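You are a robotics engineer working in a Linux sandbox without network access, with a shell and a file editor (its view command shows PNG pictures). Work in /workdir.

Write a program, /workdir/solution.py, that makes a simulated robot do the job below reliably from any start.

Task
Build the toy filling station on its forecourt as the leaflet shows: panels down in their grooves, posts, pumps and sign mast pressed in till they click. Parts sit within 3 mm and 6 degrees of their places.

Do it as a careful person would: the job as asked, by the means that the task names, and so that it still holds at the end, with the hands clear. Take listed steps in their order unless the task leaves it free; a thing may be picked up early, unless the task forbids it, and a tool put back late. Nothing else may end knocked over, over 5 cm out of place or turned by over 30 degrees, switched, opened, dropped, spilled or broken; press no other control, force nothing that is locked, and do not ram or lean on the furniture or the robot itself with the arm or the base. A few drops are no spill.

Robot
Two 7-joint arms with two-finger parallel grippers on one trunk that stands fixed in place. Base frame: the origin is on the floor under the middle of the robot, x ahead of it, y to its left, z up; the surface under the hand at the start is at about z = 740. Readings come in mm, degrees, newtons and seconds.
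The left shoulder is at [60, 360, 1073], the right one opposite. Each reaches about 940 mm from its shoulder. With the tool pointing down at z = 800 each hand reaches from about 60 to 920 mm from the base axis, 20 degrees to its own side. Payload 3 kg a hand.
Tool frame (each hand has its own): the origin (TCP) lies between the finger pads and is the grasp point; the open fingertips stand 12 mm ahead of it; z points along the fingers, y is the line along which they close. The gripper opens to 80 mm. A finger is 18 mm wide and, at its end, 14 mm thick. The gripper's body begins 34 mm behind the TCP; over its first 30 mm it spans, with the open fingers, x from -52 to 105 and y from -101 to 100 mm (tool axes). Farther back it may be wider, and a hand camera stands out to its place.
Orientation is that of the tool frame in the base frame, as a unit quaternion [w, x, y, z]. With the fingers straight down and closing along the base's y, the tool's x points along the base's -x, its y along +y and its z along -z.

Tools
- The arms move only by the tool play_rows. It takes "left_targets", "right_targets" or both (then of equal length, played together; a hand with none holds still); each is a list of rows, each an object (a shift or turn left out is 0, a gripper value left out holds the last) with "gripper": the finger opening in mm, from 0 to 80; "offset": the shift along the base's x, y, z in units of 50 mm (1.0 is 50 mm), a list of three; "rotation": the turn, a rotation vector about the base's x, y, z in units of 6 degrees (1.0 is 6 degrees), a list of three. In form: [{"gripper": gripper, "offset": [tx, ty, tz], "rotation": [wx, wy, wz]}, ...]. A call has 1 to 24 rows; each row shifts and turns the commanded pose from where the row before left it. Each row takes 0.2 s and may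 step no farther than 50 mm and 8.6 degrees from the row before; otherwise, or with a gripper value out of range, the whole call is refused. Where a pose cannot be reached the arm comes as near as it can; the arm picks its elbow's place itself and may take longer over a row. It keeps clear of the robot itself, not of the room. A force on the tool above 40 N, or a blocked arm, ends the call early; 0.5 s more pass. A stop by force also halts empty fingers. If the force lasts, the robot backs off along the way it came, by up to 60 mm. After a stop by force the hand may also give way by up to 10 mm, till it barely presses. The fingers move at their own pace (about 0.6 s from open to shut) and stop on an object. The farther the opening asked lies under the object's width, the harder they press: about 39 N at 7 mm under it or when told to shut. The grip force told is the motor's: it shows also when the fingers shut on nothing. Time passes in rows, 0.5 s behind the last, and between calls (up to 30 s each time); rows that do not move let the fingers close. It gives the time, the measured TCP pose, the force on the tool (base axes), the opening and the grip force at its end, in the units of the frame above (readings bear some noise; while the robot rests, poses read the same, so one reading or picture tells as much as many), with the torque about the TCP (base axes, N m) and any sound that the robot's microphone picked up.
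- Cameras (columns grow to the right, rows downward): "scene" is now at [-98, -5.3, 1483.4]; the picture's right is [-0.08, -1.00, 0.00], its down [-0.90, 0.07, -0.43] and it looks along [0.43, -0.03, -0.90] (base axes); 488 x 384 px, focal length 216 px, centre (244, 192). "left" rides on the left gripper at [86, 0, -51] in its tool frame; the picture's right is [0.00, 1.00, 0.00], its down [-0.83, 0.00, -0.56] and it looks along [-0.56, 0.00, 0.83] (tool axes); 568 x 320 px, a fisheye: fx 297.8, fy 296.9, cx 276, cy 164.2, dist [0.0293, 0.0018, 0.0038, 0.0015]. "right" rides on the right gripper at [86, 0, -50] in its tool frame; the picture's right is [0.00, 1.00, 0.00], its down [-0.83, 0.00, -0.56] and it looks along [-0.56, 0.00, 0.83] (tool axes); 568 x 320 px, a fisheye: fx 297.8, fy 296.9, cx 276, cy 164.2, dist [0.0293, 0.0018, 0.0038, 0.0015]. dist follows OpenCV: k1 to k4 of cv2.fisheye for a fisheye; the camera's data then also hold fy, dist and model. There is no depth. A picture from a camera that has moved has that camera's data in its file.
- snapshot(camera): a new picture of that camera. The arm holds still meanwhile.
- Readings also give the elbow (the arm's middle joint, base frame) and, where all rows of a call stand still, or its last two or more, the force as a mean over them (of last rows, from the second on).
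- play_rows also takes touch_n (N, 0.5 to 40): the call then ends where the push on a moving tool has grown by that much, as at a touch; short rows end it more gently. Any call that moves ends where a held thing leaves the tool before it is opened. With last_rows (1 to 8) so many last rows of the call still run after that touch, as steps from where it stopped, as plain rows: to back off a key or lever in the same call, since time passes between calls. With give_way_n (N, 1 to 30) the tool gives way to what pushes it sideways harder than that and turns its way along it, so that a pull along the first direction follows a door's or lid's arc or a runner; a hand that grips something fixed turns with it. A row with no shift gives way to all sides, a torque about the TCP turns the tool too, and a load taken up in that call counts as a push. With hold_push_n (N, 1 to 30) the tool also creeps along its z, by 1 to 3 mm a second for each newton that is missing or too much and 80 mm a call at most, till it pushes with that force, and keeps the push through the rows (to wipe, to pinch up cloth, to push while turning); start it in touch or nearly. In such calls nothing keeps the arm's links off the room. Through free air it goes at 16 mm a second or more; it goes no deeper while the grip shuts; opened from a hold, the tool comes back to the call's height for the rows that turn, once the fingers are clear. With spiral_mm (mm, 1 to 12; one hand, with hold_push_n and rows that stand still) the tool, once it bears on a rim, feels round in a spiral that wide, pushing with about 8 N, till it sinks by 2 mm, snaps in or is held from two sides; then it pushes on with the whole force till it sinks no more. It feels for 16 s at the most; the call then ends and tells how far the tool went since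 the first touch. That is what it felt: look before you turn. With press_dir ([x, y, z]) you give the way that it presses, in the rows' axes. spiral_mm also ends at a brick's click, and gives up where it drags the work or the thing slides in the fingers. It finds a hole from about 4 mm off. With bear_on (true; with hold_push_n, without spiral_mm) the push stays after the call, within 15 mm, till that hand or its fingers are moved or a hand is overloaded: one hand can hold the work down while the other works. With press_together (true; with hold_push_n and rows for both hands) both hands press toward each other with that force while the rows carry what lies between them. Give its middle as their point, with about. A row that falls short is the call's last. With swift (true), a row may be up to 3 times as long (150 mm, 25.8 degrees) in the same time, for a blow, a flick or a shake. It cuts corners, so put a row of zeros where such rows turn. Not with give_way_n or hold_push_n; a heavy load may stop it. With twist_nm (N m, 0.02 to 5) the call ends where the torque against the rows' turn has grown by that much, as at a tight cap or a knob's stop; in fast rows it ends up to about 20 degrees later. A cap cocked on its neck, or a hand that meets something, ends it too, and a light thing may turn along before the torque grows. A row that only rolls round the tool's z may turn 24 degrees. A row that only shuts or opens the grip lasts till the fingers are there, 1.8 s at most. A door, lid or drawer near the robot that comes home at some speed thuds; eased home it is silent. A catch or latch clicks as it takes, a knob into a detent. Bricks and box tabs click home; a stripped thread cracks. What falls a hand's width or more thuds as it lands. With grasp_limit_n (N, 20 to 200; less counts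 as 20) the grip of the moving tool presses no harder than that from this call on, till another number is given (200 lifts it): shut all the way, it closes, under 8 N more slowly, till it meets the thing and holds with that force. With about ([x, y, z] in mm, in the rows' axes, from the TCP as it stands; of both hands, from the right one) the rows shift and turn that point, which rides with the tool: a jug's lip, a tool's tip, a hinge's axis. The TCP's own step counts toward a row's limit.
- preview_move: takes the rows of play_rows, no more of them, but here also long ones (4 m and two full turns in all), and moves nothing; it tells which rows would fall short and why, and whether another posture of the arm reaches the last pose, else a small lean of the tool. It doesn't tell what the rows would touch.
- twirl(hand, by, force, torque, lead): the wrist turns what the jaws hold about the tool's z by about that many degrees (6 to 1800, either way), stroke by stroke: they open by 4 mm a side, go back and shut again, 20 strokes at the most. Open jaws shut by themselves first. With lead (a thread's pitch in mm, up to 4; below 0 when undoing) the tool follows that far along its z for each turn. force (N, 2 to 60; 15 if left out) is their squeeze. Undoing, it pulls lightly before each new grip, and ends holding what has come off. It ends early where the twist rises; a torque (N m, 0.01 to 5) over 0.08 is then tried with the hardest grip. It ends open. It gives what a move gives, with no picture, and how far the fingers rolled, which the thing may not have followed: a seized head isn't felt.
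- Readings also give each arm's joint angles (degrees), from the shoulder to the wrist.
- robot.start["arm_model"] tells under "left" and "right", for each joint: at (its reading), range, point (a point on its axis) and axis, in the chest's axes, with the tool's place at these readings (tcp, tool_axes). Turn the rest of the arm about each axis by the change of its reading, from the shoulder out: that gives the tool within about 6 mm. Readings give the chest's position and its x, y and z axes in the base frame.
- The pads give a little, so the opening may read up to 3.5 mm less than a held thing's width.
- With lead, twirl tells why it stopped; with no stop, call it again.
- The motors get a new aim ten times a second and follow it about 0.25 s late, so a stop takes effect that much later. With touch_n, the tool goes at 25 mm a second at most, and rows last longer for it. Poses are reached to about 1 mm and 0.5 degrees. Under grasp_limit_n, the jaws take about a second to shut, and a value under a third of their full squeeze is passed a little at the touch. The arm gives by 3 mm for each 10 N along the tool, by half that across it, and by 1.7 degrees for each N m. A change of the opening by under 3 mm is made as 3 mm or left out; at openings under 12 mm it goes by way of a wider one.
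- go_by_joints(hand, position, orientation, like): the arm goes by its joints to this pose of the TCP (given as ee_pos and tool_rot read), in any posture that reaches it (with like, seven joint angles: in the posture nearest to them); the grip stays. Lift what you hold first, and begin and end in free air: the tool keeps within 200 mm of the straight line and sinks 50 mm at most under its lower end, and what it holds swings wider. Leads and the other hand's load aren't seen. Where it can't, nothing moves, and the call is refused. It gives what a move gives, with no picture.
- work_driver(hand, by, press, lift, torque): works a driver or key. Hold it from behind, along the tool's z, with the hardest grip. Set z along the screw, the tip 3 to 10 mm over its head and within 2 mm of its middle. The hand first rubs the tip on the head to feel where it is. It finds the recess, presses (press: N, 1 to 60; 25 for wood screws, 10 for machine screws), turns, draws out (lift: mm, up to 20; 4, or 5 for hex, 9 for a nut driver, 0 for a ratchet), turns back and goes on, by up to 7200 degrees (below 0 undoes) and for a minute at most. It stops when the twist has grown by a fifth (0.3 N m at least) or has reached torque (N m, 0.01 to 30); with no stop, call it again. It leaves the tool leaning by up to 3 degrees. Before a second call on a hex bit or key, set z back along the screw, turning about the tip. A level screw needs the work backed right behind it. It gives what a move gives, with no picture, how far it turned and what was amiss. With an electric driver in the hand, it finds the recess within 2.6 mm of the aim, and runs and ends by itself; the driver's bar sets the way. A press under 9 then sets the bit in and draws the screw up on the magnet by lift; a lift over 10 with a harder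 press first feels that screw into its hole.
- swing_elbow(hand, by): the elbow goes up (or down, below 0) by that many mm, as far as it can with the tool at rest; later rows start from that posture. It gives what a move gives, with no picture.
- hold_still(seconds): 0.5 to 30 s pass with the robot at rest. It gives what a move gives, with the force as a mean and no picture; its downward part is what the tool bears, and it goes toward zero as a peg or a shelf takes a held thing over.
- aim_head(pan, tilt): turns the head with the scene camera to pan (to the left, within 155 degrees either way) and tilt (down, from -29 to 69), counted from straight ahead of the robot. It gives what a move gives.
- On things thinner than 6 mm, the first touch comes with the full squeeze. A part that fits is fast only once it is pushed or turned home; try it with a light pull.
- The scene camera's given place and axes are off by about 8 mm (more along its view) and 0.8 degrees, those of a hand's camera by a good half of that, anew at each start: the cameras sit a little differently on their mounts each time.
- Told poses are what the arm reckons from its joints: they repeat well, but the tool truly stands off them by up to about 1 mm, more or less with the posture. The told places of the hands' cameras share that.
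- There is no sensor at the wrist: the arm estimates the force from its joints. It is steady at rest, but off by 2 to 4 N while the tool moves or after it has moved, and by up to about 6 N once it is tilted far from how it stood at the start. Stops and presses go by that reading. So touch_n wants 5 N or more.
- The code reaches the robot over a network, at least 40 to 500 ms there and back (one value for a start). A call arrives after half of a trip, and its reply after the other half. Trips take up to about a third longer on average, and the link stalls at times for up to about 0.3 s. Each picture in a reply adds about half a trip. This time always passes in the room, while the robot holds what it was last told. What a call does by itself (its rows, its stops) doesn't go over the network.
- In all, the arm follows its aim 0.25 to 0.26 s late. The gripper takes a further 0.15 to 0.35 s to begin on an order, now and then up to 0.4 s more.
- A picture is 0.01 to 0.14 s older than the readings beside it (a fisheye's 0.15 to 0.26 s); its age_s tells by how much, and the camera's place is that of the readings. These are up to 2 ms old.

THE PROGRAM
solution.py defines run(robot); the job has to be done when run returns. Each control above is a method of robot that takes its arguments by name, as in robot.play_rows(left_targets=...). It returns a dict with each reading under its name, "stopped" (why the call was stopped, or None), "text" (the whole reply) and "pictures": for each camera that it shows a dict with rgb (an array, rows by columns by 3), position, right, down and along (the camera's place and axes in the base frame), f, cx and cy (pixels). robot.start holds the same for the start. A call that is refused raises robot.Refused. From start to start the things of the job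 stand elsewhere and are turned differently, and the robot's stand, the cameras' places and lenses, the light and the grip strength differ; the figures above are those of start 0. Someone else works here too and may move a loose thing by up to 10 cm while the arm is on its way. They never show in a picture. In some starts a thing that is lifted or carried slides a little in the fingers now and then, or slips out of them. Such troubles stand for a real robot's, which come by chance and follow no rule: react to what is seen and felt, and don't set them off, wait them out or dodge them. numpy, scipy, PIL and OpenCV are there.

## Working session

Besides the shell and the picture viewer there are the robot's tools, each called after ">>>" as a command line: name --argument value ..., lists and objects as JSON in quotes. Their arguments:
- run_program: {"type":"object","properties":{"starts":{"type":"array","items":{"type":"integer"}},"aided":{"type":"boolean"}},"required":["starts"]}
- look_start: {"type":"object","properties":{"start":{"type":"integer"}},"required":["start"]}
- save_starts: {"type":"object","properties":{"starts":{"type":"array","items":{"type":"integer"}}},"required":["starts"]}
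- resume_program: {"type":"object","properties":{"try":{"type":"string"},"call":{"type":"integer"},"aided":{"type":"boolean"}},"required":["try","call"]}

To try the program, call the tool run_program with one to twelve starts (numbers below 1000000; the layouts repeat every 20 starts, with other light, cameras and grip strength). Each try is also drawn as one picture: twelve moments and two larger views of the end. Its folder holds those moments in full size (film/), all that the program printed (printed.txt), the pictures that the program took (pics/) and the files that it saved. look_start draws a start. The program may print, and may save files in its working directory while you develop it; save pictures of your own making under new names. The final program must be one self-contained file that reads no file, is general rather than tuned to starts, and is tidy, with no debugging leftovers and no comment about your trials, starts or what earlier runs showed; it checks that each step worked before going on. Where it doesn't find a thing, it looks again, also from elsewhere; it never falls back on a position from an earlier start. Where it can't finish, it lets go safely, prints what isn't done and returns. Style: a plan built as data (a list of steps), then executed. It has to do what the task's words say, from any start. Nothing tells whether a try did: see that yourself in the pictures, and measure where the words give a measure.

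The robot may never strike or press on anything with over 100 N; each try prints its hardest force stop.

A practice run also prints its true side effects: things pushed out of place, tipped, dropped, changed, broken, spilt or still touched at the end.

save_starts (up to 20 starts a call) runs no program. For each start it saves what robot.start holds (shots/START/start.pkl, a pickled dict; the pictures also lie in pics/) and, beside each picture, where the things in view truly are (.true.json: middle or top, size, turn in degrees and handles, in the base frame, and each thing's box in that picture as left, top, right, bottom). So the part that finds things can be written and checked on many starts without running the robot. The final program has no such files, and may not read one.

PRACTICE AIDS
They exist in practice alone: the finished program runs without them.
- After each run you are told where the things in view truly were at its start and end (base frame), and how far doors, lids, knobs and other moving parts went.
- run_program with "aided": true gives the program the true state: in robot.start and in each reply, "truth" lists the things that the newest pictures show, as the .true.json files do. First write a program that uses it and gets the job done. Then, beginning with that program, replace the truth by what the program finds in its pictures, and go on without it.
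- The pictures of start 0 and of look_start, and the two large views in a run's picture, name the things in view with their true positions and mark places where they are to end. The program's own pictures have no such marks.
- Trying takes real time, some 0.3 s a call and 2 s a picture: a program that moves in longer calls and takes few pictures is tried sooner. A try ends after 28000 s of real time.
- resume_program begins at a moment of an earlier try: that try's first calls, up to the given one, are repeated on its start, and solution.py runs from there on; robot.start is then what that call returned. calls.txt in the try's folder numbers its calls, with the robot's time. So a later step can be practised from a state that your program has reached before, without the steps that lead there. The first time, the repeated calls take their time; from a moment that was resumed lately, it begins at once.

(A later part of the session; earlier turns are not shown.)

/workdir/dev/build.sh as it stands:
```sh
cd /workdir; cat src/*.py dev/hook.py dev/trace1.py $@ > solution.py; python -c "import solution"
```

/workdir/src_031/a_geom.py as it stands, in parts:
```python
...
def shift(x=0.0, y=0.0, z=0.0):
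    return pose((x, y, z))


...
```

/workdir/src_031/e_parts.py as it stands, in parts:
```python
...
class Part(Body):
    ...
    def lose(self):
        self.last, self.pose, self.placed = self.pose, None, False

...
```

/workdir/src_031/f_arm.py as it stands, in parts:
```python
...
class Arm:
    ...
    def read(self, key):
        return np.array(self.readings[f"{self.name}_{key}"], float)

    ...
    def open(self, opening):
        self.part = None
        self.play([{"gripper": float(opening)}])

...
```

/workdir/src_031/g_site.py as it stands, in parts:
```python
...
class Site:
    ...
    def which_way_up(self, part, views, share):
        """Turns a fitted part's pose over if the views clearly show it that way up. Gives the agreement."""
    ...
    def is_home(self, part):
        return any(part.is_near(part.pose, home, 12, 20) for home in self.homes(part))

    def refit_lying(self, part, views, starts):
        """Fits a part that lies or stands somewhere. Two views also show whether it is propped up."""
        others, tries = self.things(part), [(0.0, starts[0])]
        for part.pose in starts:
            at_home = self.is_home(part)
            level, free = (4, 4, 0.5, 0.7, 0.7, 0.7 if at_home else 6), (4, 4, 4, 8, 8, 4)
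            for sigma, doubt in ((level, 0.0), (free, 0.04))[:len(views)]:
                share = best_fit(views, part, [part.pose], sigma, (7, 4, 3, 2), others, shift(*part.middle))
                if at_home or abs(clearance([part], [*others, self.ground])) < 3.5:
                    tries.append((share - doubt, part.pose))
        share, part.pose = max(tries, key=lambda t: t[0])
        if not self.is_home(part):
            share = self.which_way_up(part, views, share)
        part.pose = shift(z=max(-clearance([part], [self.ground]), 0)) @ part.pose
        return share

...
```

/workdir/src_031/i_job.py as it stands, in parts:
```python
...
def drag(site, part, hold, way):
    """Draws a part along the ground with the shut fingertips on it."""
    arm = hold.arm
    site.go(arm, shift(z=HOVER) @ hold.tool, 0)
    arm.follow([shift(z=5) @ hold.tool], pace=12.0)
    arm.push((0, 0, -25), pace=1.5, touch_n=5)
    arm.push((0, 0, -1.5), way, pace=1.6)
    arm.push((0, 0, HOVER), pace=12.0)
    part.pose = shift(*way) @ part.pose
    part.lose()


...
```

```bash
cd /workdir && cat src/e_parts.py && cat src/f_arm.py
```

```text
# ---------------------------------------------------------------- the parts and the plan

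class Grip:
    """A way to hold a part: the tool's pose in the part's frame."""

    def __init__(self, at, width, cost=0.0):
        self.pose, self.width, self.cost = at, width, cost
        self.opening = min(width + 14, 80)


def all_round(holds):
    """Grips all round each hold: (closing axis, width, middle, how far the tool may stay back, cost)."""
    found = []
    for axis, width, middle, backs, cost in holds:
        for side, angle, back in itertools.product((1, -1), range(0, 360, 10), backs):
            y = side * np.eye(3)["xyz".index(axis)]
            z = apply(turn(axis, angle), np.roll(y, 1))
            at = pose(middle - back * z, np.column_stack([np.cross(y, z), y, z]))
            found.append(Grip(at, width, cost + (back - backs[0]) / 10))
    return found


class Kind:
    """What parts of one kind have in common.

    lead is how far a part goes down once it has entered its place. grips serve to put it there,
    pinches only to get it out of a tight spot. rests are the attitudes in which it can lie,
    twins the turns that leave it looking the same, and flip the one that puts it upside down.
    """

    def __init__(self, shape, colour, lead, grips, pinches, rests, twins=2, clicks=False):
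        self.shape, self.colour, self.lead, self.rests, self.clicks = shape, colour, lead, rests, clicks
        self.grips, self.pinches = all_round(grips), all_round(pinches)
        self.twins = [turn("z", 360 * i / twins) for i in range(twins)]
        self.flip = pose(shape.middle) @ turn("x", 180) @ pose(-shape.middle)
        self.attitudes = [turn("x", tip) @ turn("z", roll) for tip in np.arange(0, 181, 22.5)
                          for roll in np.arange(0, 360 / twins, 30 / max(np.sin(np.radians(tip)), 0.01))]


UPRIGHT, ON_BACK, ON_SIDE, ON_HEAD = np.eye(4), turn("x", -90), turn("y", 90), turn("x", 180)


def panel(colour, *opening):
    return Kind(panel_shape(colour, *opening), colour, POST_HEIGHT + PIN,
                grips=[("y", 4.0, (0, 0, 60), [0], 0), ("x", 62.8, (0, 0, 18), [11], 1)],
                pinches=[*[("x", 62.8, (0, 0, z), [11], 0) for z in (6, 34, 50, 62)],
                         *[("z", 68.8, (x, 0, 34.4), [11], 0.5) for x in (-22, 22)],
                         *[("y", 4.0, (x, 0, z), [0], 0) for x in (-24, 24) for z in (9, 34, 60)]],
                rests=[ON_BACK])


def pump(colour):
    sides = (("x", 27.9), ("y", 19.8))
    return Kind(pump_shape(colour), colour, PEG,
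                grips=[*[(*side, (0, 0, z), [0, 4, 8], 0) for side in sides for z in (10, 44)],
                       ("z", 63.4, (0, 0, 22), [0, 4, 8], 2)],
                pinches=[(*side, (0, 0, z), [8, 12], 0) for side in sides for z in (4, 27, 50)],
                rests=[ON_BACK, ON_SIDE, ON_HEAD], clicks=True)


POST = Kind(post_shape(), "grey", PEG,
            grips=[(axis, 16.0, (0, 0, z), backs, 0) for axis in "xy" for z, backs in ((59, [0]), (14, [6, 9]))],
            pinches=[(axis, 16.0, (0, 0, z), [6, 11], 0) for axis in "xy" for z in (4, 25, 36, 47, 58, 65)],
            rests=[ON_BACK, UPRIGHT], twins=4, clicks=True)
MAST = Kind(mast_shape(), "yellow", PEG,
            grips=[*[(axis, 13.5, (0, 0, z), [7, 10], 0) for axis in "xy" for z in (6, 17, 28, 39, 50)],
                   ("y", 14.2, (0, 0, 85), [0], 0), ("x", 39.8, (0, 0, 85), [0, 7, 10], 0),
                   ("x", 39.8, (0, 0, 72), [7, 10], 0)],
            pinches=[("y", 14.2, (x, 0, 79), [0, 7], 0) for x in (-12, 12)],
            rests=[ON_BACK, turn("y", 81), ON_HEAD], clicks=True)
ROOF = Kind(roof_shape(), "red", PIN,
            grips=[("y", 15.9, (0, 0, 18), [4, 7], 0)],
            pinches=[("x", 53.8, (0, 0, 18), [4, 10], 0), *[("y", 15.9, (x, 0, 18), [4, 10], 0) for x in (-18, 18)],
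                     *[("z", 8.0, (x, y, 4), [0], 1) for x, y in circle(0, 0, 40, 8)]],
            rests=[UPRIGHT, shift(z=POST_HEIGHT + PIN / 2)])
RAMP = Kind(ramp_shape(), "yellow", SLAB,
            grips=[*[("y", 63.6, (x, 0, 10), [4, 7, 15], cost) for x, cost in ((27, 0), (12, 0.5), (43, 0.5))],
                   *[("x", 54.8, (27.7, y, 10), [4, 7, 15], 3) for y in (-25, 25)]],
            pinches=[("y", 3.8, (43, y, 15), [4], 1) for y in (-29.9, 29.9)],
            rests=[UPRIGHT, ON_HEAD, ON_BACK], twins=1)


class Part(Body):
    """One step of the plan: a part, its place on the forecourt and the holder that it comes in.

    Its pose is None while it isn't known where it is; last is the pose at which it was lost.
    """

    def __init__(self, name, kind, place, holder=None):
        self.__dict__.update(vars(kind))
        super().__init__(kind.shape, None)
        self.name, self.place, self.holder = name, place, holder
        self.placed, self.last = False, None
        self.nose, self.top = kind.shape.corners[:, 2].min(), kind.shape.corners[:, 2].max()

    def lose(self):
        self.last, self.pose, self.placed = self.pose, None, False

    def is_near(self, one, other, distance, angle):
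        gaps = [apart(one @ twin @ pose(self.shape.middle), other @ pose(self.shape.middle)) for twin in self.twins]
        return any(d < distance and a < angle for d, a in gaps)


def leaflet():
    """The steps in the leaflet's order."""
    wall, window, door = (shift(*holder, -SLAB) for holder in PANEL_HOLDERS)
    return [
        *[Part(f"post {i + 1}", POST, shift(*hole), shift(*holder, -3))
          for i, (hole, holder) in enumerate(zip(POST_HOLES, POST_HOLDERS))],
        Part("yellow wall", panel("yellow"), shift(-66, 76), wall),
        Part("blue window", panel("blue", 42.5, 22.0, 49.8), shift(-102, 40) @ turn("z", 90), window),
        Part("red door", panel("red", 26.7, 0.0, 47.0), shift(-66, 4), door),
        Part("roof", ROOF, shift(-66, 40, POST_HEIGHT)),
        Part("sign mast", MAST, shift(*MAST_HOLE)),
        Part("red pump", pump("red"), shift(*RED_HOLE)),
        Part("green pump", pump("green"), shift(*GREEN_HOLE)),
        Part("ramp", RAMP, shift(115.5, TAB_Y, -SLAB)),
    ]


# ---------------------------------------------------------------- the arms

class Trouble(Exception):
    """A step did not go as it should."""


class Chain:
    """An arm's joints, from the model that the robot gives."""

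    EASY = np.array([20.0, 5.0, 10.0, 125.0, 0.0, 55.0, -45.0])
    LOOSE = np.array([150.0, 150.0, 45.0, 120.0, 150.0, 150.0, 500.0])

    def __init__(self, model, chest):
        self.at = np.array(model["at"])
        self.low, self.high = np.array(model["range"]).T
        self.low[3] = max(self.low[3], 35.0)
        self.elbow_room = (-400.0, 400.0)
        self.points = apply(chest, model["point"])
        self.axes = unit(np.array(model["axis"]) @ chest[:3, :3].T)
        self.tool = chest @ pose(model["tcp"], Rotation.from_matrix(np.transpose(model["tool_axes"])).as_matrix())

    def forward(self, angles):
        """Tool poses, and the joints' points and axes, for rows of joint angles."""
        T, points, axes = np.tile(np.eye(4), (len(angles), 1, 1)), [], []
        for j, change in enumerate(np.radians(angles - self.at).T):
            points.append(T[:, :3, :3] @ self.points[j] + T[:, :3, 3])
            axes.append(T[:, :3, :3] @ self.axes[j])
            link = np.tile(np.eye(4), (len(angles), 1, 1))
            link[:, :3, :3] = Rotation.from_rotvec(np.outer(change, self.axes[j])).as_matrix()
            link[:, :3, 3] = self.points[j] - link[:, :3, :3] @ self.points[j]
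            T = T @ link
        return T @ self.tool, np.stack(points, 1), np.stack(axes, 1)

    def errors(self, targets, angles):
        """How far postures miss their poses, and how awkward they are; each with its slopes."""
        tools, points, axes = self.forward(angles)
        askew = Rotation.from_matrix(targets[:, :3, :3] @ tools[:, :3, :3].transpose(0, 2, 1))
        miss = np.hstack([(targets - tools)[:, :3, 3] / 300, askew.as_rotvec()])
        motion = np.concatenate([np.cross(axes, tools[:, None, :3, 3] - points) / 300, axes], 2)
        near = np.maximum(angles - self.high + 25, 0) + np.minimum(angles - self.low - 25, 0)
        out = points[:, 3, 1:2] - np.clip(points[:, 3, 1:2], *self.elbow_room)
        swing = np.cross(axes, points[:, 3:4] - points)[..., 1] * (np.arange(7) < 3) * (out != 0)
        strain = np.hstack([(angles - self.EASY) / self.LOOSE + near / 12, out / 20])
        stiffness = np.eye(7) * np.degrees(1 / self.LOOSE + (near != 0) / 12)[..., None]
        return miss, motion, strain, np.concatenate([stiffness, swing[..., None] / 20], 2)

    def settle(self, targets, angles):
        """Joint angles near the given ones that reach the poses, and their cost; inf if none do."""
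        for share in np.r_[np.full(30, 0.4), np.zeros(5)]:
            miss, motion, strain, slopes = self.errors(targets, angles)
            J, wish = np.concatenate([300 * motion, slopes], 2), np.hstack([300 * miss, -share * strain])
            step = np.degrees(np.linalg.solve(J @ J.transpose(0, 2, 1), J @ wish[..., None])[..., 0])
            step /= np.maximum(np.abs(step).max(1, keepdims=True) / 25, 1)
            angles = np.clip(angles + step, self.low, self.high)
        return angles, np.where(norm(miss, axis=1) < 0.004, (strain ** 2).sum(1), np.inf)

    def track(self, way, angles):
        """The cost of each posture that the arm takes when rows lead it through the poses."""
        costs = []
        for start, end in itertools.pairwise(way):
            for share in (*np.linspace(0.1, 1, 10), 1):
                miss, motion, strain, _ = self.errors(between(start, end, share)[None], angles[None])
                angles = np.clip(angles + np.degrees(miss[0] @ np.linalg.pinv(motion[0])), self.low, self.high)
            costs.append((strain ** 2).sum() if norm(miss) < 0.02 else np.inf)
        return costs

    def solve(self, targets):
        """The easiest posture for each pose, and its cost."""
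        seeds = np.repeat([self.EASY + np.eye(7)[6] * wrist for wrist in (-90, 90)], len(targets), axis=0)
        angles, cost = self.settle(np.array([*targets, *targets]), seeds)
        best = cost.reshape(2, -1).argmin(0) * len(targets) + np.arange(len(targets))
        return angles[best], cost[best]


HAND = hand_shape()


class Arm:
    """One arm with its gripper and camera, and the part that it holds."""

    def __init__(self, name, robot, readings):
        self.name, self.robot, self.readings = name, robot, readings
        self.side = 1 if name == "left" else -1
        chest = pose(readings["chest position"], np.transpose(readings["chest axes"]))
        self.chain = Chain(robot.start["arm_model"][name], chest)
        self.camera = inv(self.tool) @ View(robot.start["pictures"][name]).told
        self.mount, self.forecourt = np.eye(4), None
        self.part = self.grip = None

    def read(self, key):
        return np.array(self.readings[f"{self.name}_{key}"], float)

    @property
    def tool(self):
        return pose(self.read("ee_pos"), Rotation.from_quat(np.roll(self.read("tool_rot"), -1)).as_matrix())

    @property
    def gap(self):
        return float(self.read("finger_gap"))

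    def bodies(self, tool):
        """The hand, the fingers and what they hold, with the tool at this pose."""
        held = [Body(self.part.shape, tool @ inv(self.grip.pose))] if self.part else []
        return [Body(HAND, tool), Body(fingers_shape(round(self.gap)), tool), *held]

    def has_room(self, at):
        """Tells whether the held part can lie at this pose without reaching into the hand."""
        return clearance([Body(self.part.shape, at)], [Body(HAND, self.tool)], 1.0) > 0

    def is_at(self, target, distance=3.0, angle=2.0):
        return all(np.less(apart(self.tool, target), (distance, angle)))

    def take_in(self, reply):
        """Notes a reply's readings and whether the part is still held. Gives why the call stopped."""
        self.readings.update(reply)
        heard = str(reply.get("heard"))
        self.readings["clicks"] += heard.count("snap") - heard.count("pop")
        if self.part:
            self.part.pose = self.tool @ inv(self.grip.pose)
            if self.gap < max(self.grip.width - 4.5, 1.0):
                part, self.part = self.part, None
                part.lose()
                raise Trouble("it slipped out of the fingers")
        return reply["stopped"]

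    def play(self, rows, **options):
        for first in range(0, len(rows), 24):
            stopped = self.take_in(self.robot.play_rows(**{f"{self.name}_targets": rows[first:first + 24]}, **options))
            if stopped:
                return stopped
        return None

    def rows(self, way, pace, turning):
        rows = []
        for start, end in zip([self.tool, *way], way):
            distance, angle = apart(start, end)
            count = int(max(distance / pace, angle / turning)) + 1
            rows += count * [{"offset": ((end - start)[:3, 3] / count / 50).tolist(),
                              "rotation": (rotvec(end @ inv(start)) / count / 6).tolist()}]
        return rows

    def would_reach(self, way):
        reply = self.robot.preview_move(**{f"{self.name}_targets": self.rows(way, np.inf, np.inf)})
        return "fall short" not in reply["text"]

    def follow(self, way, pace=45.0, rest=0, opening=None, **options):
        """Moves through the poses, at pace mm a row, and then stands still for rest rows."""
        rows = self.rows(way, pace, 8.0) + rest * [{}]
        if opening is not None:
            rows[0] = {**rows[0], "gripper": float(opening)}
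        return self.play(rows, **options)

    def push(self, *shifts, pace=2.0, **options):
        """Shifts the arm's aim by these vectors in turn, whatever holds the tool back."""
        counts = [int(norm(way) / pace) + 1 for way in shifts]
        return self.play([{"offset": (np.asarray(way) / count / 50).tolist()}
                          for way, count in zip(shifts, counts) for _ in range(count)], **options)

    def home_in(self, point, spot):
        """Brings a point of the held part right over a spot.

        The arm does not follow very small steps, so each correction goes by way of a larger one.
        """
        aside = np.array([2.0, 2.0, 0.0])
        for _ in range(10):
            miss = (spot - apply(self.part.pose, point)) * (1, 1, 0)
            if norm(miss) < 0.27:
                break
            self.push(aside, 0.6 * miss - aside, pace=5.0)

    def open(self, opening):
        self.part = None
        self.play([{"gripper": float(opening)}])

    def shut_on(self, part, grip):
        self.play([{"gripper": 0.0}])
        self.play([{}])
        if not max(grip.width - 4.5, 1.0) <= self.gap <= grip.width + 2.5:
            return False
        self.part, self.grip = part, grip
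        return True

    def look(self):
        view = View(self.robot.snapshot(camera=self.name)["pictures"][self.name], self.mount)
        view.tool = view.told @ inv(self.camera)
        view.screens = [Body(fingers_shape(round(self.gap)), view.tool)]
        return view

    def facing(self, spot, distance, yaw, tilt):
        """The tool's pose at which the camera has the spot in the middle of its picture."""
        tool = turn("z", yaw) @ turn("y", tilt) @ DOWN
        camera = tool @ self.camera
        return shift(*(spot - distance * camera[:3, 2] - camera[:3, 3])) @ tool

    def raised(self, tool, ceiling):
        """The pose, lifted if need be till the hand and its load are above the ceiling."""
        return shift(z=max(ceiling - min(b.corners[:, 2].min() for b in self.bodies(tool)), 0)) @ tool

    def travel(self, target, ceiling, opening=None):
        """Goes to a pose: up till all is above the ceiling, across, and down."""
        (posture,), (cost,) = self.chain.solve([target])
        if cost == np.inf:
            raise Trouble(f"the {self.name} arm can't reach there")
        if not self.is_at(target, 15.0, 10.0):
            start, angles, shares = self.tool, self.read("joint angles"), np.linspace(0, 1, 7)
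            turns = self.chain.forward(angles + np.outer(shares[1:-1], posture - angles))[0]
            way = [self.raised(pose(between(start, target, share)[:3, 3], T[:3, :3]), ceiling)
                   for share, T in zip(shares, [start, *turns, target])]
            costs = self.chain.track([start, *way, target], angles)
            easy = costs[-1] < cost + 1.5 and max(costs) < max(costs[0], cost) + 2.5
            if not easy:
                self.follow([self.raised(start, ceiling + 50)])
            if easy or not self.go_by_joints(self.raised(target, ceiling + 50), posture):
                self.follow([way[0], *way])
            if self.readings["stopped"]:
                raise Trouble(f"the {self.name} arm was stopped on its way")
        if self.follow([target], pace=20.0, rest=2, opening=opening) or not self.is_at(target):
            raise Trouble(f"the {self.name} arm did not get there")

    def press(self, force):
        """Presses down till it clicks or the force is reached, and eases off. Tells whether it clicked."""
        start, aim, clicks = self.tool[2, 3], 0.0, self.readings["clicks"]
        for step in (min(force / 2, 7.0), *[2.0] * 6):
            aim -= step
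            if self.push((0, 0, -step)):
                break
            if self.readings["clicks"] > clicks or self.read("ft_force")[2] > force - 2.5:
                break
        if not self.readings["stopped"]:
            self.push((0, 0, self.tool[2, 3] - start - aim - 0.5))
        return self.readings["clicks"] > clicks

    def go_by_joints(self, target, posture):
        """Tells whether the robot took the order."""
        orientation = np.roll(Rotation.from_matrix(target[:3, :3]).as_quat(), 1)
        with contextlib.suppress(self.robot.Refused):
            self.take_in(self.robot.go_by_joints(hand=self.name, position=target[:3, 3].tolist(),
                                                 orientation=orientation.tolist(), like=posture.tolist()))
            return True
        return False
```

```bash
cd /workdir && python - <<'E'
import re
p='src/g_site.py'; s=open(p).read()
s=s.replace("""        if not self.is_home(part):
            share = self.which_way_up(part, views, share)""","""        if share > 0 and not self.is_home(part):
            share = self.which_way_up(part, views, share)""")
open(p,'w').write(s)
p='src/i_job.py'; s=open(p).read()
s=s.replace('''    """Draws a part along the ground with the shut fingertips on it."""''','''    """Draws a part along the ground with the shut fingertips on it. It may stay behind anywhere on the way."""''')
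s=s.replace("    part.pose = shift(*way) @ part.pose\n    part.lose()","    part.pose = shift(*way / 2) @ part.pose\n    part.lose()")
open(p,'w').write(s)
E
diff -r src src_031; cat dev/resume.py | head -40; ls runs/031 | head -20; grep -n "drag" runs/031/*321*/printed.txt | head
```

```text
diff -r src/g_site.py src_031/g_site.py
171c171
<         if share > 0 and not self.is_home(part):
---
>         if not self.is_home(part):
diff -r src/i_job.py src_031/i_job.py
66c66
<     """Draws a part along the ground with the shut fingertips on it. It may stay behind anywhere on the way."""
---
>     """Draws a part along the ground with the shut fingertips on it."""
73c73
<     part.pose = shift(*way / 2) @ part.pose
---
>     part.pose = shift(*way) @ part.pose
"""python dev/resume.py RUN N: writes /tmp/res.py, which restores the program's state after its call N."""
import sys,pickle,base64,numpy as np
sys.path.insert(0,'/workdir/dev'); import replay as RP
d,log=RP.calls(sys.argv[1]); n=int(sys.argv[2]); st=RP.decode(log[0][2]); st.pop('truth',None)
st['pictures']={c:{**p,'rgb':p['rgb'][:8,:8].copy()} for c,p in st['pictures'].items()}
open('/tmp/res.py','w').write('import base64\nRESUME = _pk.loads(base64.b64decode(%r))\n'%base64.b64encode(pickle.dumps(dict(start=st,state=log[n+1][3]))))
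print(d,'call',n-sum(c[0]=='preview_move' and 0 for c in log[:n+1]))ls: cannot access 'runs/031': No such file or directory
grep: runs/031/*321*/printed.txt: No such file or directory
```

```bash
cd /workdir && sh dev/build.sh && ls runs | tail -15 && python -c "import solution" && echo ok
```

```text
028_start204
029_start204
030_start204
031_start312
031_start313
031_start314
031_start315
031_start316
031_start317
031_start318
031_start319
031_start321
031_start323
031_start324
031_start325
ok
```

>>> run_program --starts '[321]' --aided true

```text
start 321: the program ran to its end; ended at 872 s after 602 calls; force stops 0; side effects: none; picture: runs/032_start321/film.png
truly, at the start (base frame, mm): red door panel middle [700.0, 250.0, 782.0], turned -90.0 degrees; blue window panel middle [700.0, 350.0, 782.0], turned -90.0 degrees; yellow wall panel middle [785.0, 250.0, 782.0], turned -90.0 degrees; red shop roof middle [591.0, -345.0, 762.0], turned 72.0 degrees; black toy ramp middle [704.0, -189.0, 758.0], turned -172.0 degrees; grooved post middle [610.0, 225.0, 792.0], turned -90.0 degrees; grooved post middle [610.0, 280.0, 792.0], turned -90.0 degrees; grooved post middle [610.0, 335.0, 792.0], turned -90.0 degrees; grooved post middle [610.0, 390.0, 792.0], turned -90.0 degrees; red toy fuel pump middle [665.0, -253.0, 758.0], turned -180.0 degrees; green toy fuel pump middle [785.0, -136.0, 758.0], turned -97.0 degrees; yellow sign mast middle [668.0, -109.0, 755.0], turned 91.0 degrees; toy forecourt middle [705.0, 34.0, 755.0], turned -90.0 degrees; filling station kit board middle [690.0, 20.0, 752.0], turned -90.0 degrees
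truly, at the end (base frame, mm): red door panel middle [710.0, 106.0, 797.0], turned -90.0 degrees; blue window panel middle [746.0, 142.0, 796.0], turned -180.0 degrees; yellow wall panel middle [782.0, 106.0, 796.0], turned -90.0 degrees; red shop roof middle [745.0, 106.0, 846.0], turned 90.0 degrees; black toy ramp middle [664.0, -103.0, 758.0], turned -90.0 degrees; grooved post middle [782.0, 70.0, 796.0], turned -90.0 degrees; grooved post middle [710.0, 142.0, 796.0], turned -90.0 degrees; grooved post middle [710.0, 70.0, 796.0], turned -90.0 degrees; red toy fuel pump middle [728.0, 10.0, 784.0], turned -91.0 degrees; green toy fuel pump middle [728.0, -46.0, 784.0], turned -90.0 degrees; yellow sign mast middle [778.0, -46.0, 805.0], turned 90.0 degrees
The filling station is built.
calls 602 cpu 71 wall 1008
```

```bash
cd /workdir && python dev/judge.py 032; python dev/brief.py 032 | head -40; grep -n -i -A40 "drag" runs/032_start321/printed.txt | cut -c1-170 | head -80; grep "ended at\|calls " runs/031_start321/printed.txt | tail -2
```

```text
032_start321 OK  1.4mm(roof) yaw 1 tilt 0(post 1) snaps 7 pops 0
# 032_start321 The filling station is built. | calls 602 cpu 71 wall 1008
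   survey: insp 0.92 e0 (looks 0, stops 0)
   sign mast:  (looks 3, stops 0)
   red pump:  (looks 3, stops 0)
calls 708 cpu 175 wall 1753
```

```bash
cd /workdir && wc -l runs/032_start321/printed.txt runs/031_start321/printed.txt; grep -n -i "slip" runs/032_start321/printed.txt runs/031_start321/printed.txt | head; grep -n "post 3" runs/031_start321/printed.txt | cut -c1-170 | head -30
```

```text
  2 runs/032_start321/printed.txt
  2 runs/031_start321/printed.txt
  4 total
```

```bash
cd /workdir && ls runs/032_start321 | head -20; cat dev/show.sh; cat dev/brief.py | head -30
```

```text
calls.txt
film
film.png
log.pkl
pics
printed.txt
solution.py
trace.txt
sed -e 's/; the commanded pose now lies.*got//' -e 's/the force on the tool changed by as much as was asked/TOUCH/' -e 's/ heard=None//' -e 's/stopped=None//' -e 's/  */ /g' /workdir/runs/$1*/trace.txt | cut -c1-${2:-150}
"""One line for each step of a run that did not go smoothly."""
import sys,glob,re,collections
for d in sorted(glob.glob(f'/workdir/runs/{sys.argv[1]}*')):
    T=open(d+'/trace.txt').read(); print('#',d.split('/')[-1],T.strip().split('\n')[-2][:90],'|',T.strip().split('\n')[-1])
    for block in T.split('\n== '):
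        L=block.split('\n'); name=re.sub(r' [\d.]+$','',L[0]) if not L[0].startswith(' ') else 'survey'; ev=[]; first=None
        pushes=sum('push h=' in l and 'STOP' in l for l in L); looks=sum(' held ' in l and 'moved' in l for l in L)
        for l in L[1:]:
            n=re.search(r'\[(\d+)\]',l); n=n and n.group(1)
            if 'FORCED' in l: ev.append(f'DROP@{n}')
            elif l.startswith(name+':'): ev.append(l[len(name)+2:][:34])
            elif 'STEP FAILED' in l: ev.append('FAILED')
            elif 'detour' in l: ev.append(f'detour@{n}')
            elif 'pop' in l: ev.append(f'pop@{n}')
            elif 'blocked' in l: ev.append(f'blocked@{n}')
            elif 'force on the tool rose' in l or 'above 40' in l: ev.append(f'force@{n}')
            elif 'LOST' in l and not l.split('LOST ')[1].startswith(name): ev.append(f'lost {l.split("LOST ")[1]}@{n}')
            elif ' v=2 ' in l: ev.append('insp '+re.search(r'([\d.]+) v=2',l).group(1)+(' e'+re.search(r'err (\d+)',l).group(1) if 'err' in l else ''))
            elif 'Traceback' in l: ev.append('CRASH')
            elif l.startswith('   [') and re.search(r'\] (shove|nudge|stand|drag)',l): ev.append(re.search(r'\] (\w+)',l).group(1)+f'@{n}')
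        out=[]
        for e in ev:
            k=re.sub(r'@\d+','',e) if not e.startswith('insp') else 'insp'+('+' if float(e.split()[1])>0.6 else '-')
            for o in out:
                if o[0]==k: o[2]+=1; break
            else: out.append([k,e,1])
        if out or looks>2: print('  ',name+':','; '.join(e+(f' x{c}' if c>1 else '') for _,e,c in out),f'(looks {looks}, stops {pushes})')
```

```bash
cd /workdir && sh dev/show.sh 031_start321 140 | grep -n -A28 "post 3" | sed -n 1,70p
```

```text
39: [95] refit_lying post 3 0.57 v=1 n=1 [611. 337. 792.] err 2 tilt 3/0 d=133
40: [95] refit_lying post 3 0.61 v=1 n=5 [611. 335. 792.] err 1 tilt 0/0 d=134
41- [107] vantage yaw45 lean26 d318
42- [112] held 0.81/70 0.79/144 moved [-1.37 -0.01 0.81 -0.05 -3.16 -0.05] gap 15.7
43- [118] push h=9.0 nose [0.17 0.55] [ 0.05 -0. -0.01] F [-3.2 1.9 7. ] 
44- [122] held 0.94/70 0.69/143 moved [-0.4 0.18 0.04 -0.06 0.38 0.09] gap 15.7
45- [127] push h=5.1 nose [ 0.32 -0.08] [-0.09 0.22 -0.2 ] F [ 1.4 -0.1 0.5] 
46- [128] push h=1.4 nose [0.62 0. ] [-0.01 -0.18 -0.2 ] F [-0.8 0.6 0.3] 
47- [131] play_rows heard=snap
48- [138] sits [-0.11 0.09 0.02 -0.08 0.14 -0.34]
49:== post 3 198.5
50- [138] route 0.8s l w16.0 at[ 0. 0. 59.] lean0 yaw-90 c0.1+0.0 -> l w16.0 at[ 0. 0. 59.] lean0 yaw-91 c0.1+0.0 
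51- [143] refit_lying post 4 0.59 v=1 n=1 [612. 391. 792.] err 2 tilt 1/0 d=131
52- [143] refit_lying post 4 0.59 v=1 n=5 [612. 391. 792.] err 2 tilt 1/0 d=131
53- [151] play_rows stopped=stopped in row 9 (left hand): the held thing left the tool; the commanded pose is now the measured one heard=thud
54: [151] LOST post 3 placed=False
55:post 3: it slipped out of the fingers
56: [157] refit_lying post 3 0.74 v=2 n=8 [724. 193. 761.] err 1 tilt 99/99 d=273
57- [157] NO ROUTE
58- [157] drag l w0.0 at[ -5. -26. 31.] lean0 yaw-20 c0.1+1.4 [ 41.41 154.55 0. ] [724. 193. 761.]
59- [161] play_rows stopped=stopped in row 9 (left hand): TOUCH
60: [167] LOST post 3 placed=False
61: [173] refit_lying post 3 0.49 v=2 n=7 [890. 258. 748.] err 166 tilt 90/0 d=340
62: [173] refit_lying post 3 0.49 v=2 n=7 [890. 257. 748.] err 166 tilt 91/0 d=341
63: [179] refit_lying post 3 0.40 v=2 n=7 [897. 227. 748.] err 152 tilt 91/0 d=225
64: [179] refit_lying post 3 0.48 v=2 n=7 [898. 230. 751.] err 153 tilt 90/0 d=224
65: [182] refit_lying post 3 0.00 v=1 n=1 [733. 193. 756.] err 12 tilt 90/99 d=306
66: [182] refit_lying post 3 0.00 v=1 n=1 [613. 284. 791.] err 106 tilt 0/0 d=234
67: [182] refit_lying post 3 0.00 v=1 n=1 [613. 126. 756.] err 130 tilt 90/99 d=316
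68: [182] refit_lying post 3 0.26 v=1 n=1 [615. 330. 791.] err 61 tilt 1/0 d=237
69: [182] refit_lying post 3 0.33 v=1 n=1 [731. 195. 756.] err 10 tilt 90/99 d=305
70: [182] refit_lying post 3 0.37 v=1 n=1 [719. -0. 770.] err 97 tilt 90/0 d=399
71: [185] refit_lying post 3 0.56 v=1 n=1 [993. 82. 748.] err 218 tilt 90/0 d=384
72: [185] refit_lying post 3 0.52 v=1 n=1 [995. 302. 748.] err 271 tilt 90/0 d=356
73: [185] refit_lying post 3 0.52 v=1 n=1 [940. 90. 748.] err 167 tilt 89/0 d=346
74: [185] refit_lying post 3 0.48 v=1 n=1 [944. 141. 748.] err 170 tilt 90/0 d=330
75: [190] refit_lying post 3 0.53 v=1 n=1 [536. 388. 756.] err 82 tilt 90/0 d=297
76: [190] refit_lying post 3 0.54 v=1 n=1 [537. 386. 756.] err 81 tilt 90/0 d=297
77: [190] refit_lying post 3 0.54 v=1 n=1 [612. 333. 791.] err 58 tilt 1/0 d=277
78: [190] refit_lying post 3 0.56 v=1 n=1 [535. 371. 756.] err 85 tilt 89/0 d=302
79: [190] refit_lying post 3 0.00 v=1 n=1 [737. 191. 756.] err 15 tilt 90/99 d=414
80: [190] TURNED OVER in g post 3 0.00 -> 0.51
81: [190] refit_lying post 3 0.51 v=1 n=1 [612. 293. 793.] err 97 tilt 178/0 d=299
82: [196] refit_lying post 3 0.51 v=2 n=7 [536. 385. 756.] err 83 tilt 90/0 d=225
83: [196] refit_lying post 3 0.54 v=2 n=7 [536. 385. 756.] err 83 tilt 90/0 d=224
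84: [199] TURNED OVER in g post 3 0.00 -> 0.56
85: [199] refit_lying post 3 0.56 v=1 n=1 [537. 353. 752.] err 91 tilt 89/0 d=286
86: [199] TURNED OVER in g post 3 0.00 -> 0.61
87: [199] refit_lying post 3 0.46 v=1 n=1 [533. 390. 786.] err 78 tilt 0/0 d=265
88: [199] refit_lying post 3 0.41 v=1 n=1 [541. 366. 756.] err 82 tilt 90/0 d=287
89: [199] refit_lying post 3 0.50 v=1 n=1 [530. 393. 786.] err 80 tilt 2/0 d=266
90: [199] refit_lying post 3 0.46 v=1 n=1 [541. 364. 756.] err 82 tilt 90/0 d=286
91: [205] refit_lying post 3 0.52 v=2 n=7 [536. 374. 756.] err 84 tilt 90/0 d=226
92: [205] refit_lying post 3 0.59 v=2 n=7 [536. 373. 756.] err 84 tilt 90/0 d=226
93: [210] refit_lying post 3 0.00 v=1 n=1 [723. 194. 756.] err 6 tilt 90/99 d=305
94: [210] refit_lying post 3 0.52 v=1 n=1 [949. 120. 748.] err 177 tilt 90/0 d=435
95: [210] refit_lying post 3 0.57 v=1 n=1 [953. 125. 748.] err 179 tilt 90/0 d=438
96: [210] refit_lying post 3 0.55 v=1 n=1 [960. 171. 748.] err 187 tilt 90/0 d=455
97: [210] refit_lying post 3 0.55 v=1 n=1 [953. 165. 748.] err 180 tilt 91/0 d=448
98: [218] refit_lying post 3 0.58 v=2 n=7 [724. 196. 765.] err 4 tilt 88/99 d=214
99: [218] refit_lying post 3 0.73 v=2 n=7 [724. 195. 760.] err 2 tilt 93/99 d=218
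100- [218] NO ROUTE
101- [218] detour l w16.0 at[ 0. 11. 23.] lean7 yaw-78 c0.8+1.6 -> l w16.0 at[ 0. 11. 23.] lean10 yaw-90 c1.7+0.0 [566.89 90.45 766.35]
102- [231] play_rows stopped=stopped in row 21 (left hand): TOUCH
103: [234] LOST post 3 placed=False
104: [240] refit_lying post 3 0.79 v=2 n=7 [567. 101. 756.] err 1 tilt 90/90 d=266
105- [240] route 5.1s r w16.0 at[ 0. 6. 14.] lean1 yaw90 c0.7+0.3 -> l w16.0 at[ 0. 0. 59.] lean0 yaw-1 c1.1+0.0 meet [ 684. -130. 929.]
106- [252] route 2.0s -> l w16.0 at[ 0. 0. 59.] lean0 yaw-1 c1.1+0.0 meet [ 684. -130. 930.]
107- [259] held 0.84/111 moved [ 1.4 -0.17 -0.37 0.28 0.79 -0.19] gap 15.4
108- [272] vantage yaw75 lean26 d318
```

```bash
cd /workdir && python dev/resume.py 031_start321 157 && sh dev/build.sh /tmp/res.py && sed -n 150,162p runs/031_start321/calls.txt | cut -c1-150
```

```text
/workdir/runs/031_start321 call 157
150 217.8 s play_rows
151 221.1 s play_rows
152 225.8 s play_rows
153 226.9 s play_rows
154 227.0 s snapshot
155 231.8 s play_rows
156 233.0 s play_rows
157 233.1 s snapshot
158 244.3 s play_rows
159 245.9 s play_rows
160 247.5 s play_rows
161 249.9 s play_rows
162 255.3 s play_rows
```

>>> resume_program --try "031_start321" --call 157 --aided true

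```text
start 321: the program ran to its end; ended at 1023 s after 383 calls; force stops 0; side effects: none; picture: runs/033_start321/film.png
truly, at the start (base frame, mm): red door panel middle [700.0, 250.0, 782.0], turned -90.0 degrees; blue window panel middle [700.0, 350.0, 782.0], turned -90.0 degrees; yellow wall panel middle [785.0, 250.0, 782.0], turned -90.0 degrees; red shop roof middle [591.0, -345.0, 762.0], turned 72.0 degrees; black toy ramp middle [704.0, -189.0, 758.0], turned -172.0 degrees; grooved post middle [610.0, 225.0, 792.0], turned -90.0 degrees; grooved post middle [610.0, 280.0, 792.0], turned -90.0 degrees; grooved post middle [610.0, 335.0, 792.0], turned -90.0 degrees; grooved post middle [610.0, 390.0, 792.0], turned -90.0 degrees; red toy fuel pump middle [665.0, -253.0, 758.0], turned -180.0 degrees; green toy fuel pump middle [785.0, -136.0, 758.0], turned -97.0 degrees; yellow sign mast middle [668.0, -109.0, 755.0], turned 91.0 degrees; toy forecourt middle [705.0, 34.0, 755.0], turned -90.0 degrees; filling station kit board middle [690.0, 20.0, 752.0], turned -90.0 degrees
truly, at the end (base frame, mm): red door panel middle [567.0, 102.0, 782.0], turned -90.0 degrees; blue window panel middle [661.0, 302.0, 782.0], turned 90.0 degrees; yellow wall panel middle [777.0, 380.0, 750.0], turned 0.0 degrees; red shop roof middle [591.0, -345.0, 762.0], turned 72.0 degrees; black toy ramp middle [704.0, -189.0, 758.0], turned -172.0 degrees; grooved post middle [781.0, 143.0, 796.0], turned -90.0 degrees; grooved post middle [781.0, 71.0, 796.0], turned -90.0 degrees; grooved post middle [709.0, 143.0, 796.0], turned 90.0 degrees; grooved post middle [709.0, 71.0, 796.0], turned -90.0 degrees; red toy fuel pump middle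 [665.0, -253.0, 758.0], turned -180.0 degrees; green toy fuel pump middle [785.0, -136.0, 758.0], turned -97.0 degrees; yellow sign mast middle [668.0, -109.0, 755.0], turned 91.0 degrees
Not done: yellow wall, blue window, red door, roof, sign mast, red pump, green pump, ramp
calls 383 cpu 90 wall 739
```

```bash
cd /workdir && sh dev/show.sh 033_start321 190 | head -120
```

```text
== post 3 233.1
 [0] NO ROUTE
 [0] drag l w0.0 at[ -5. -26. 31.] lean0 yaw-20 c0.1+1.4 [ 41.41 154.55 0. ] [724. 193. 761.]
 [4] play_rows stopped=stopped in row 9 (left hand): TOUCH
 [10] LOST post 3 placed=False
 [16] refit_lying post 3 0.73 v=2 n=7 [723. 196. 762.] err 2 tilt 95/99 d=261
 [16] NO ROUTE
 [16] drag l w0.0 at[ -5. -25. 33.] lean0 yaw-20 c0.1+1.5 [ 41.41 154.55 0. ] [723. 196. 762.]
 [20] play_rows stopped=stopped in row 9 (left hand): TOUCH
 [26] LOST post 3 placed=False
 [32] refit_lying post 3 0.72 v=2 n=7 [724. 197. 761.] err 1 tilt 97/98 d=263
 [32] NO ROUTE
 [32] drag l w0.0 at[ -4. -25. 32.] lean0 yaw-20 c0.1+1.6 [ 41.41 154.55 0. ] [724. 197. 761.]
 [36] play_rows stopped=stopped in row 8 (left hand): TOUCH
 [42] LOST post 3 placed=False
 [48] refit_lying post 3 0.71 v=2 n=7 [723. 198. 761.] err 2 tilt 96/98 d=262
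 [48] NO ROUTE
 [48] drag l w0.0 at[ -5. -25. 32.] lean0 yaw-20 c0.1+1.6 [ 41.41 154.55 0. ] [723. 198. 761.]
 [52] play_rows stopped=stopped in row 9 (left hand): TOUCH
 [58] LOST post 3 placed=False
 [64] refit_lying post 3 0.72 v=2 n=7 [724. 200. 756.] err 0 tilt 89/90 d=267
 [64] NO ROUTE
 [64] drag l w0.0 at[ -8. -26. 32.] lean20 yaw-40 c1.2+1.5 [21.21 21.21 0. ] [724. 200. 756.]
 [68] play_rows stopped=stopped in row 8 (left hand): TOUCH
 [70] LOST post 3 placed=False
 [76] refit_lying post 3 0.76 v=2 n=8 [745. 220. 757.] err 1 tilt 88/90 d=268
 [76] NO ROUTE
 [76] detour l w4.0 at[-24. 0. 60.] lean0 yaw-91 c0.3+0.0 -> l w4.0 at[-24. 0. 60.] lean0 yaw60 c0.7+0.0 [764.56 358.98 807.49]
 [93] LOST yellow wall placed=False
 [99] refit_lying yellow wall 0.85 v=2 n=7 [746. 400. 750.] err 1 tilt 90/90 d=264
 [99] NO ROUTE
 [99] detour l w4.0 at[24. 0. 60.] lean3 yaw-90 c0.1+0.0 -> l w4.0 at[24. 0. 60.] lean0 yaw-90 c1.0+0.0 [566.89 77.01 807.49]
 [112] play_rows stopped=stopped in row 21 (left hand): TOUCH
 [115] LOST red door placed=False
 [121] refit_lying red door 0.87 v=2 n=7 [568. 101. 782.] err 1 tilt 0/0 d=240
 [121] route 1.5s l w16.0 at[ 0. -9. 16.] lean8 yaw-79 c0.6+0.9 -> r w16.0 at[ 0. 0. 59.] lean30 yaw89 c3.9+0.0 meet [ 684. -130. 920.]
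 [131] route 1.0s -> r w16.0 at[ 0. 0. 59.] lean30 yaw89 c3.9+0.0 meet [ 684. -130. 920.]
 [139] held 0.92/101 moved [-0.84 0.57 0.11 -0.01 -5.68 -0.37] gap 15.4
 [141] route 0.9s -> r w16.0 at[ 0. 0. 59.] lean20 yaw-1 c2.8+0.0 meet [ 684. -130. 920.]
 [149] held 0.85/108 moved [-0.46 -0.38 -0.37 0.05 0.72 0.03] gap 15.4
 [156] route 0.6s -> r w16.0 at[ 0. -0. 60.] lean20 yaw89 c3.0+0.0 
 [161] vantage yaw-45 lean26 d258
 [166] held 0.92/68 0.80/143 moved [-1.52 0.39 -0.67 -0.07 2.25 0.11] gap 15.7
 [168] push h=4.5 nose [-0.4 0.03] [ 0.21 0.2 -0.41] F [-0.8 -1.1 0. ] 
 [169] push h=1.4 nose [-0.41 0.13] [ 0.21 0.2 -0.41] F [ 0.5 -1.1 -1.4] 
 [173] play_rows heard=snap
 [180] sits [-0.05 0.09 0.37 0.04 0.17 -0.68]
== post 4 639.1
 [180] route 0.9s l w16.0 at[ 0. 0. 59.] lean1 yaw-90 c0.1+0.0 -> l w16.0 at[ 0. 0. 59.] lean0 yaw-91 c0.2+0.0 
 [197] vantage yaw45 lean26 d318
 [202] held 0.71/59 0.63/144 moved [-1.86 0.13 0.33 0.11 -2.74 -0.04] gap 15.7
 [210] push h=4.8 nose [ 0.01 -0.01] [-0.24 -0.46 -0.17] F [ 0.9 3.2 -0.4] 
 [211] push h=1.5 nose [0.12 0.18] [-0.24 -0.46 -0.17] F [-0.1 2.6 -0.3] 
 [214] play_rows heard=snap
 [221] sits [-0.06 -0. 0.3 -0.03 -0.17 -0.01]
== yellow wall 693.4
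 [221] NO ROUTE
 [221] detour l w68.8 at[ 22. -11. 34.] lean0 yaw-120 c0.7+1.4 -> l w68.8 at[ 22. -11. 34.] lean0 yaw-120 c5.6+0.8 [787.56 398.82 760.49]
 [236] play_rows stopped=stopped in row 21 (left hand): TOUCH
 [239] LOST yellow wall placed=False
 [245] refit_lying yellow wall 0.84 v=2 n=7 [776. 380. 750.] err 0 tilt 90/90 d=270
 [245] NO ROUTE
 [245] drag l w0.0 at[ 16. -15. 34.] lean0 yaw-140 c0.3+1.2 [48.3 12.94 0. ] [776. 380. 750.]
 [249] play_rows stopped=stopped in row 6 (left hand): TOUCH
 [252] LOST yellow wall placed=False
 [259] refit_lying yellow wall 0.85 v=2 n=7 [825. 393. 750.] err 1 tilt 91/90 d=281
 [259] NO ROUTE
 [259] detour l w62.8 at[ 0. -11. 6.] lean1 yaw-30 c0.4+0.7 -> l w62.8 at[ 0. -11. 6.] lean0 yaw-0 c3.6+2.7 [748.16 379.76 760.49]
 [272] play_rows stopped=stopped in row 20 (left hand): TOUCH
 [275] LOST yellow wall placed=False
 [281] refit_lying yellow wall 0.87 v=2 n=7 [779. 381. 751.] err 1 tilt 92/90 d=270
 [281] NO ROUTE
 [281] drag l w0.0 at[-16. -16. 34.] lean0 yaw-20 c0.3+0.4 [48.3 12.94 0. ] [779. 381. 751.]
 [285] play_rows stopped=stopped in row 9 (left hand): TOUCH
 [288] LOST yellow wall placed=False
 [294] refit_lying yellow wall 0.80 v=2 n=7 [826. 393. 750.] err 1 tilt 90/90 d=281
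 [294] NO ROUTE
 [294] detour l w4.0 at[24. 0. 60.] lean0 yaw-90 c0.1+0.0 -> l w4.0 at[24. 0. 60.] lean0 yaw90 c0.4+0.0 [661.08 324.45 807.49]
 [308] play_rows stopped=stopped in row 21 (left hand): TOUCH
 [311] LOST blue window placed=False
 [317] refit_lying blue window 0.85 v=2 n=8 [662. 302. 782.] err 1 tilt 0/0 d=239
 [317] NO ROUTE
 [317] detour l w62.8 at[ 0. -11. 62.] lean1 yaw-1 c0.3+0.5 -> l w62.8 at[ 0. -11. 62.] lean0 yaw-90 c0.4+0.8 [776.56 407.36 760.49]
 [330] play_rows stopped=stopped in row 21 (left hand): TOUCH
 [333] LOST yellow wall placed=False
 [339] refit_lying yellow wall 0.86 v=2 n=7 [777. 380. 750.] err 1 tilt 91/90 d=270
 [339] NO ROUTE
yellow wall: no way was found to move it
 [339] LOST yellow wall placed=False
 [345] refit_lying yellow wall 0.91 v=2 n=7 [777. 380. 750.] err 1 tilt 90/90 d=271
 [345] NO ROUTE
yellow wall: no way was found to move it
 [345] LOST yellow wall placed=False
 [351] refit_lying yellow wall 0.86 v=2 n=7 [777. 380. 750.] err 1 tilt 90/90 d=271
 [351] NO ROUTE
yellow wall: no way was found to move it
 [351] LOST yellow wall placed=False
 [357] refit_lying yellow wall 0.84 v=2 n=7 [778. 380. 750.] err 1 tilt 90/90 d=270
yellow wall: no way was found to move it
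 [357] LOST yellow wall placed=False
 [363] refit_lying yellow wall 0.89 v=2 n=7 [777. 380. 750.] err 1 tilt 90/90 d=270
 [363] NO ROUTE
yellow wall: no way was found to move it
 [363] LOST yellow wall placed=False
 [369] refit_lying yellow wall 0.88 v=2 n=7 [778. 380. 750.] err 1 tilt 90/90 d=270
yellow wall: no way was found to move it
 [369] LOST yellow wall placed=False
 [375] refit_lying yellow wall 0.83 v=2 n=7 [777. 380. 750.] err 0 tilt 89/90 d=270
 [375] NO ROUTE
yellow wall: no way was found to move it
 [375] LOST yellow wall placed=False
 [381] refit_lying yellow wall 0.89 v=2 n=7 [777. 380. 751.] err 1 tilt 88/90 d=269
Not done: yellow wall, blue window, red door, roof, sign mast, red pump, green pump, ramp
calls 383 cpu 90 wall 739
```

View /workdir/runs/033_start321/film.png

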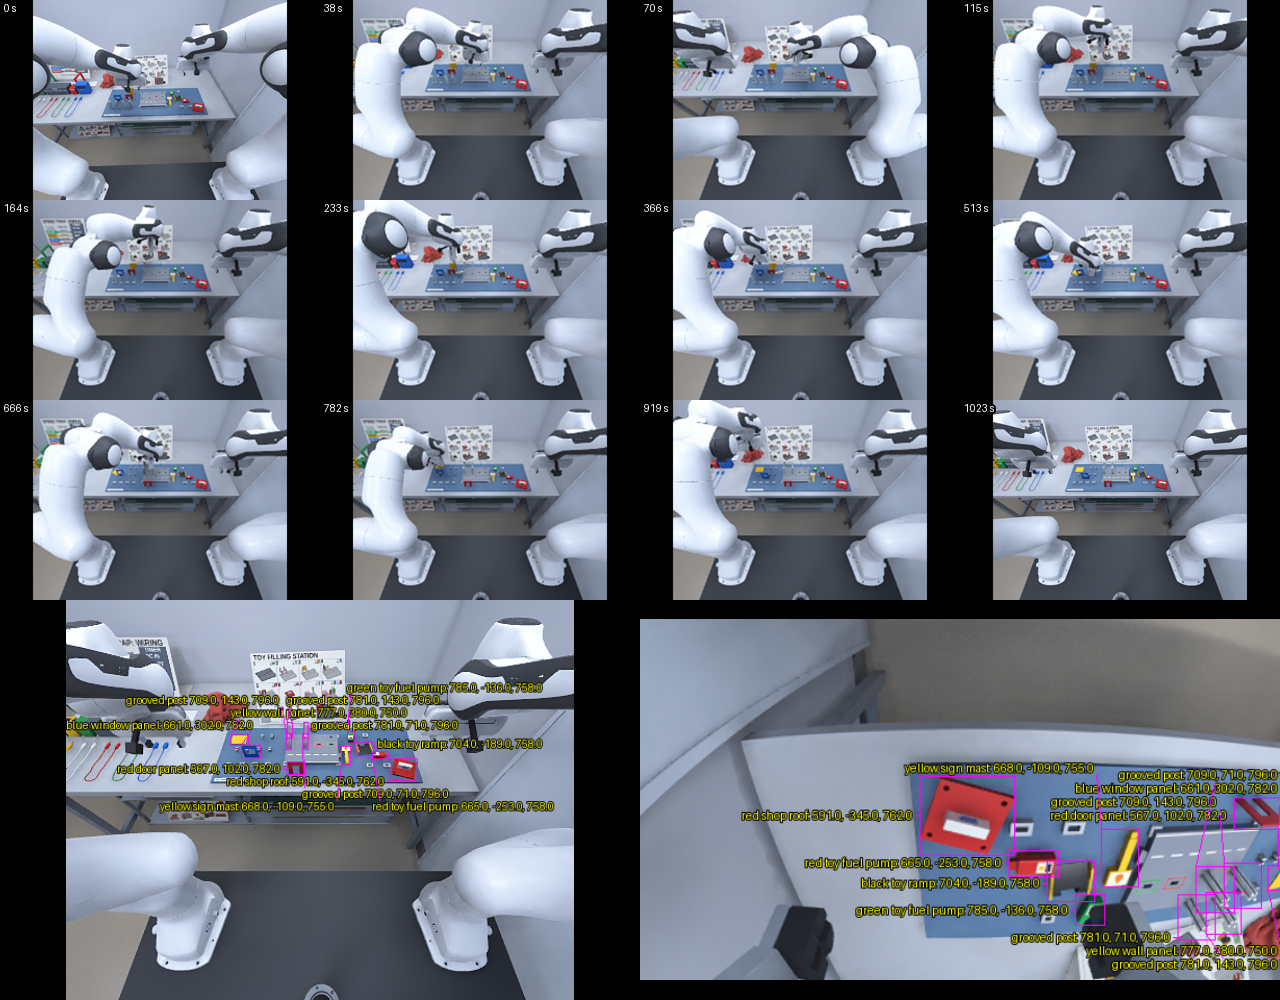

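```bash
cd /workdir && ls -t dev | head -50; wc -l dev/*.py | tail -1; cat dev/replay.py | head -60
```

```text
judge.py
trace1.py
t_flip3.py
t_flip2.py
t_flip.py
t_301.py
t_held2.py
t_held.py
t_land2.py
t_insp2.py
t_plan.py
x2.py
leaf.py
calls.py
t_panel.py
t_land.py
drop.py
pics.py
brief.py
drops.sh
show.sh
hook.py
events.py
lib.py
replay.py
resume.py
x1.py
build.sh
t_survey.py
base0.py
cam0.py
mont.py
  837 total
"""Replays a run's own solution.py against its log; keeps views and bodies at each fit."""
import pickle, glob, sys, copy, io, contextlib, numpy as np, cv2
def calls(run):
    d=glob.glob(f'/workdir/runs/{run}*')[0]; f=open(d+'/log.pkl','rb'); out=[]
    try:
        while True: out.append(pickle.load(f))
    except EOFError: pass
    return d,out
def decode(o):
    o=dict(o)
    if o.get('pictures'): o['pictures']={c:{**p,'rgb':cv2.imdecode(p['rgb'],1)} for c,p in o['pictures'].items()}
    return o
```

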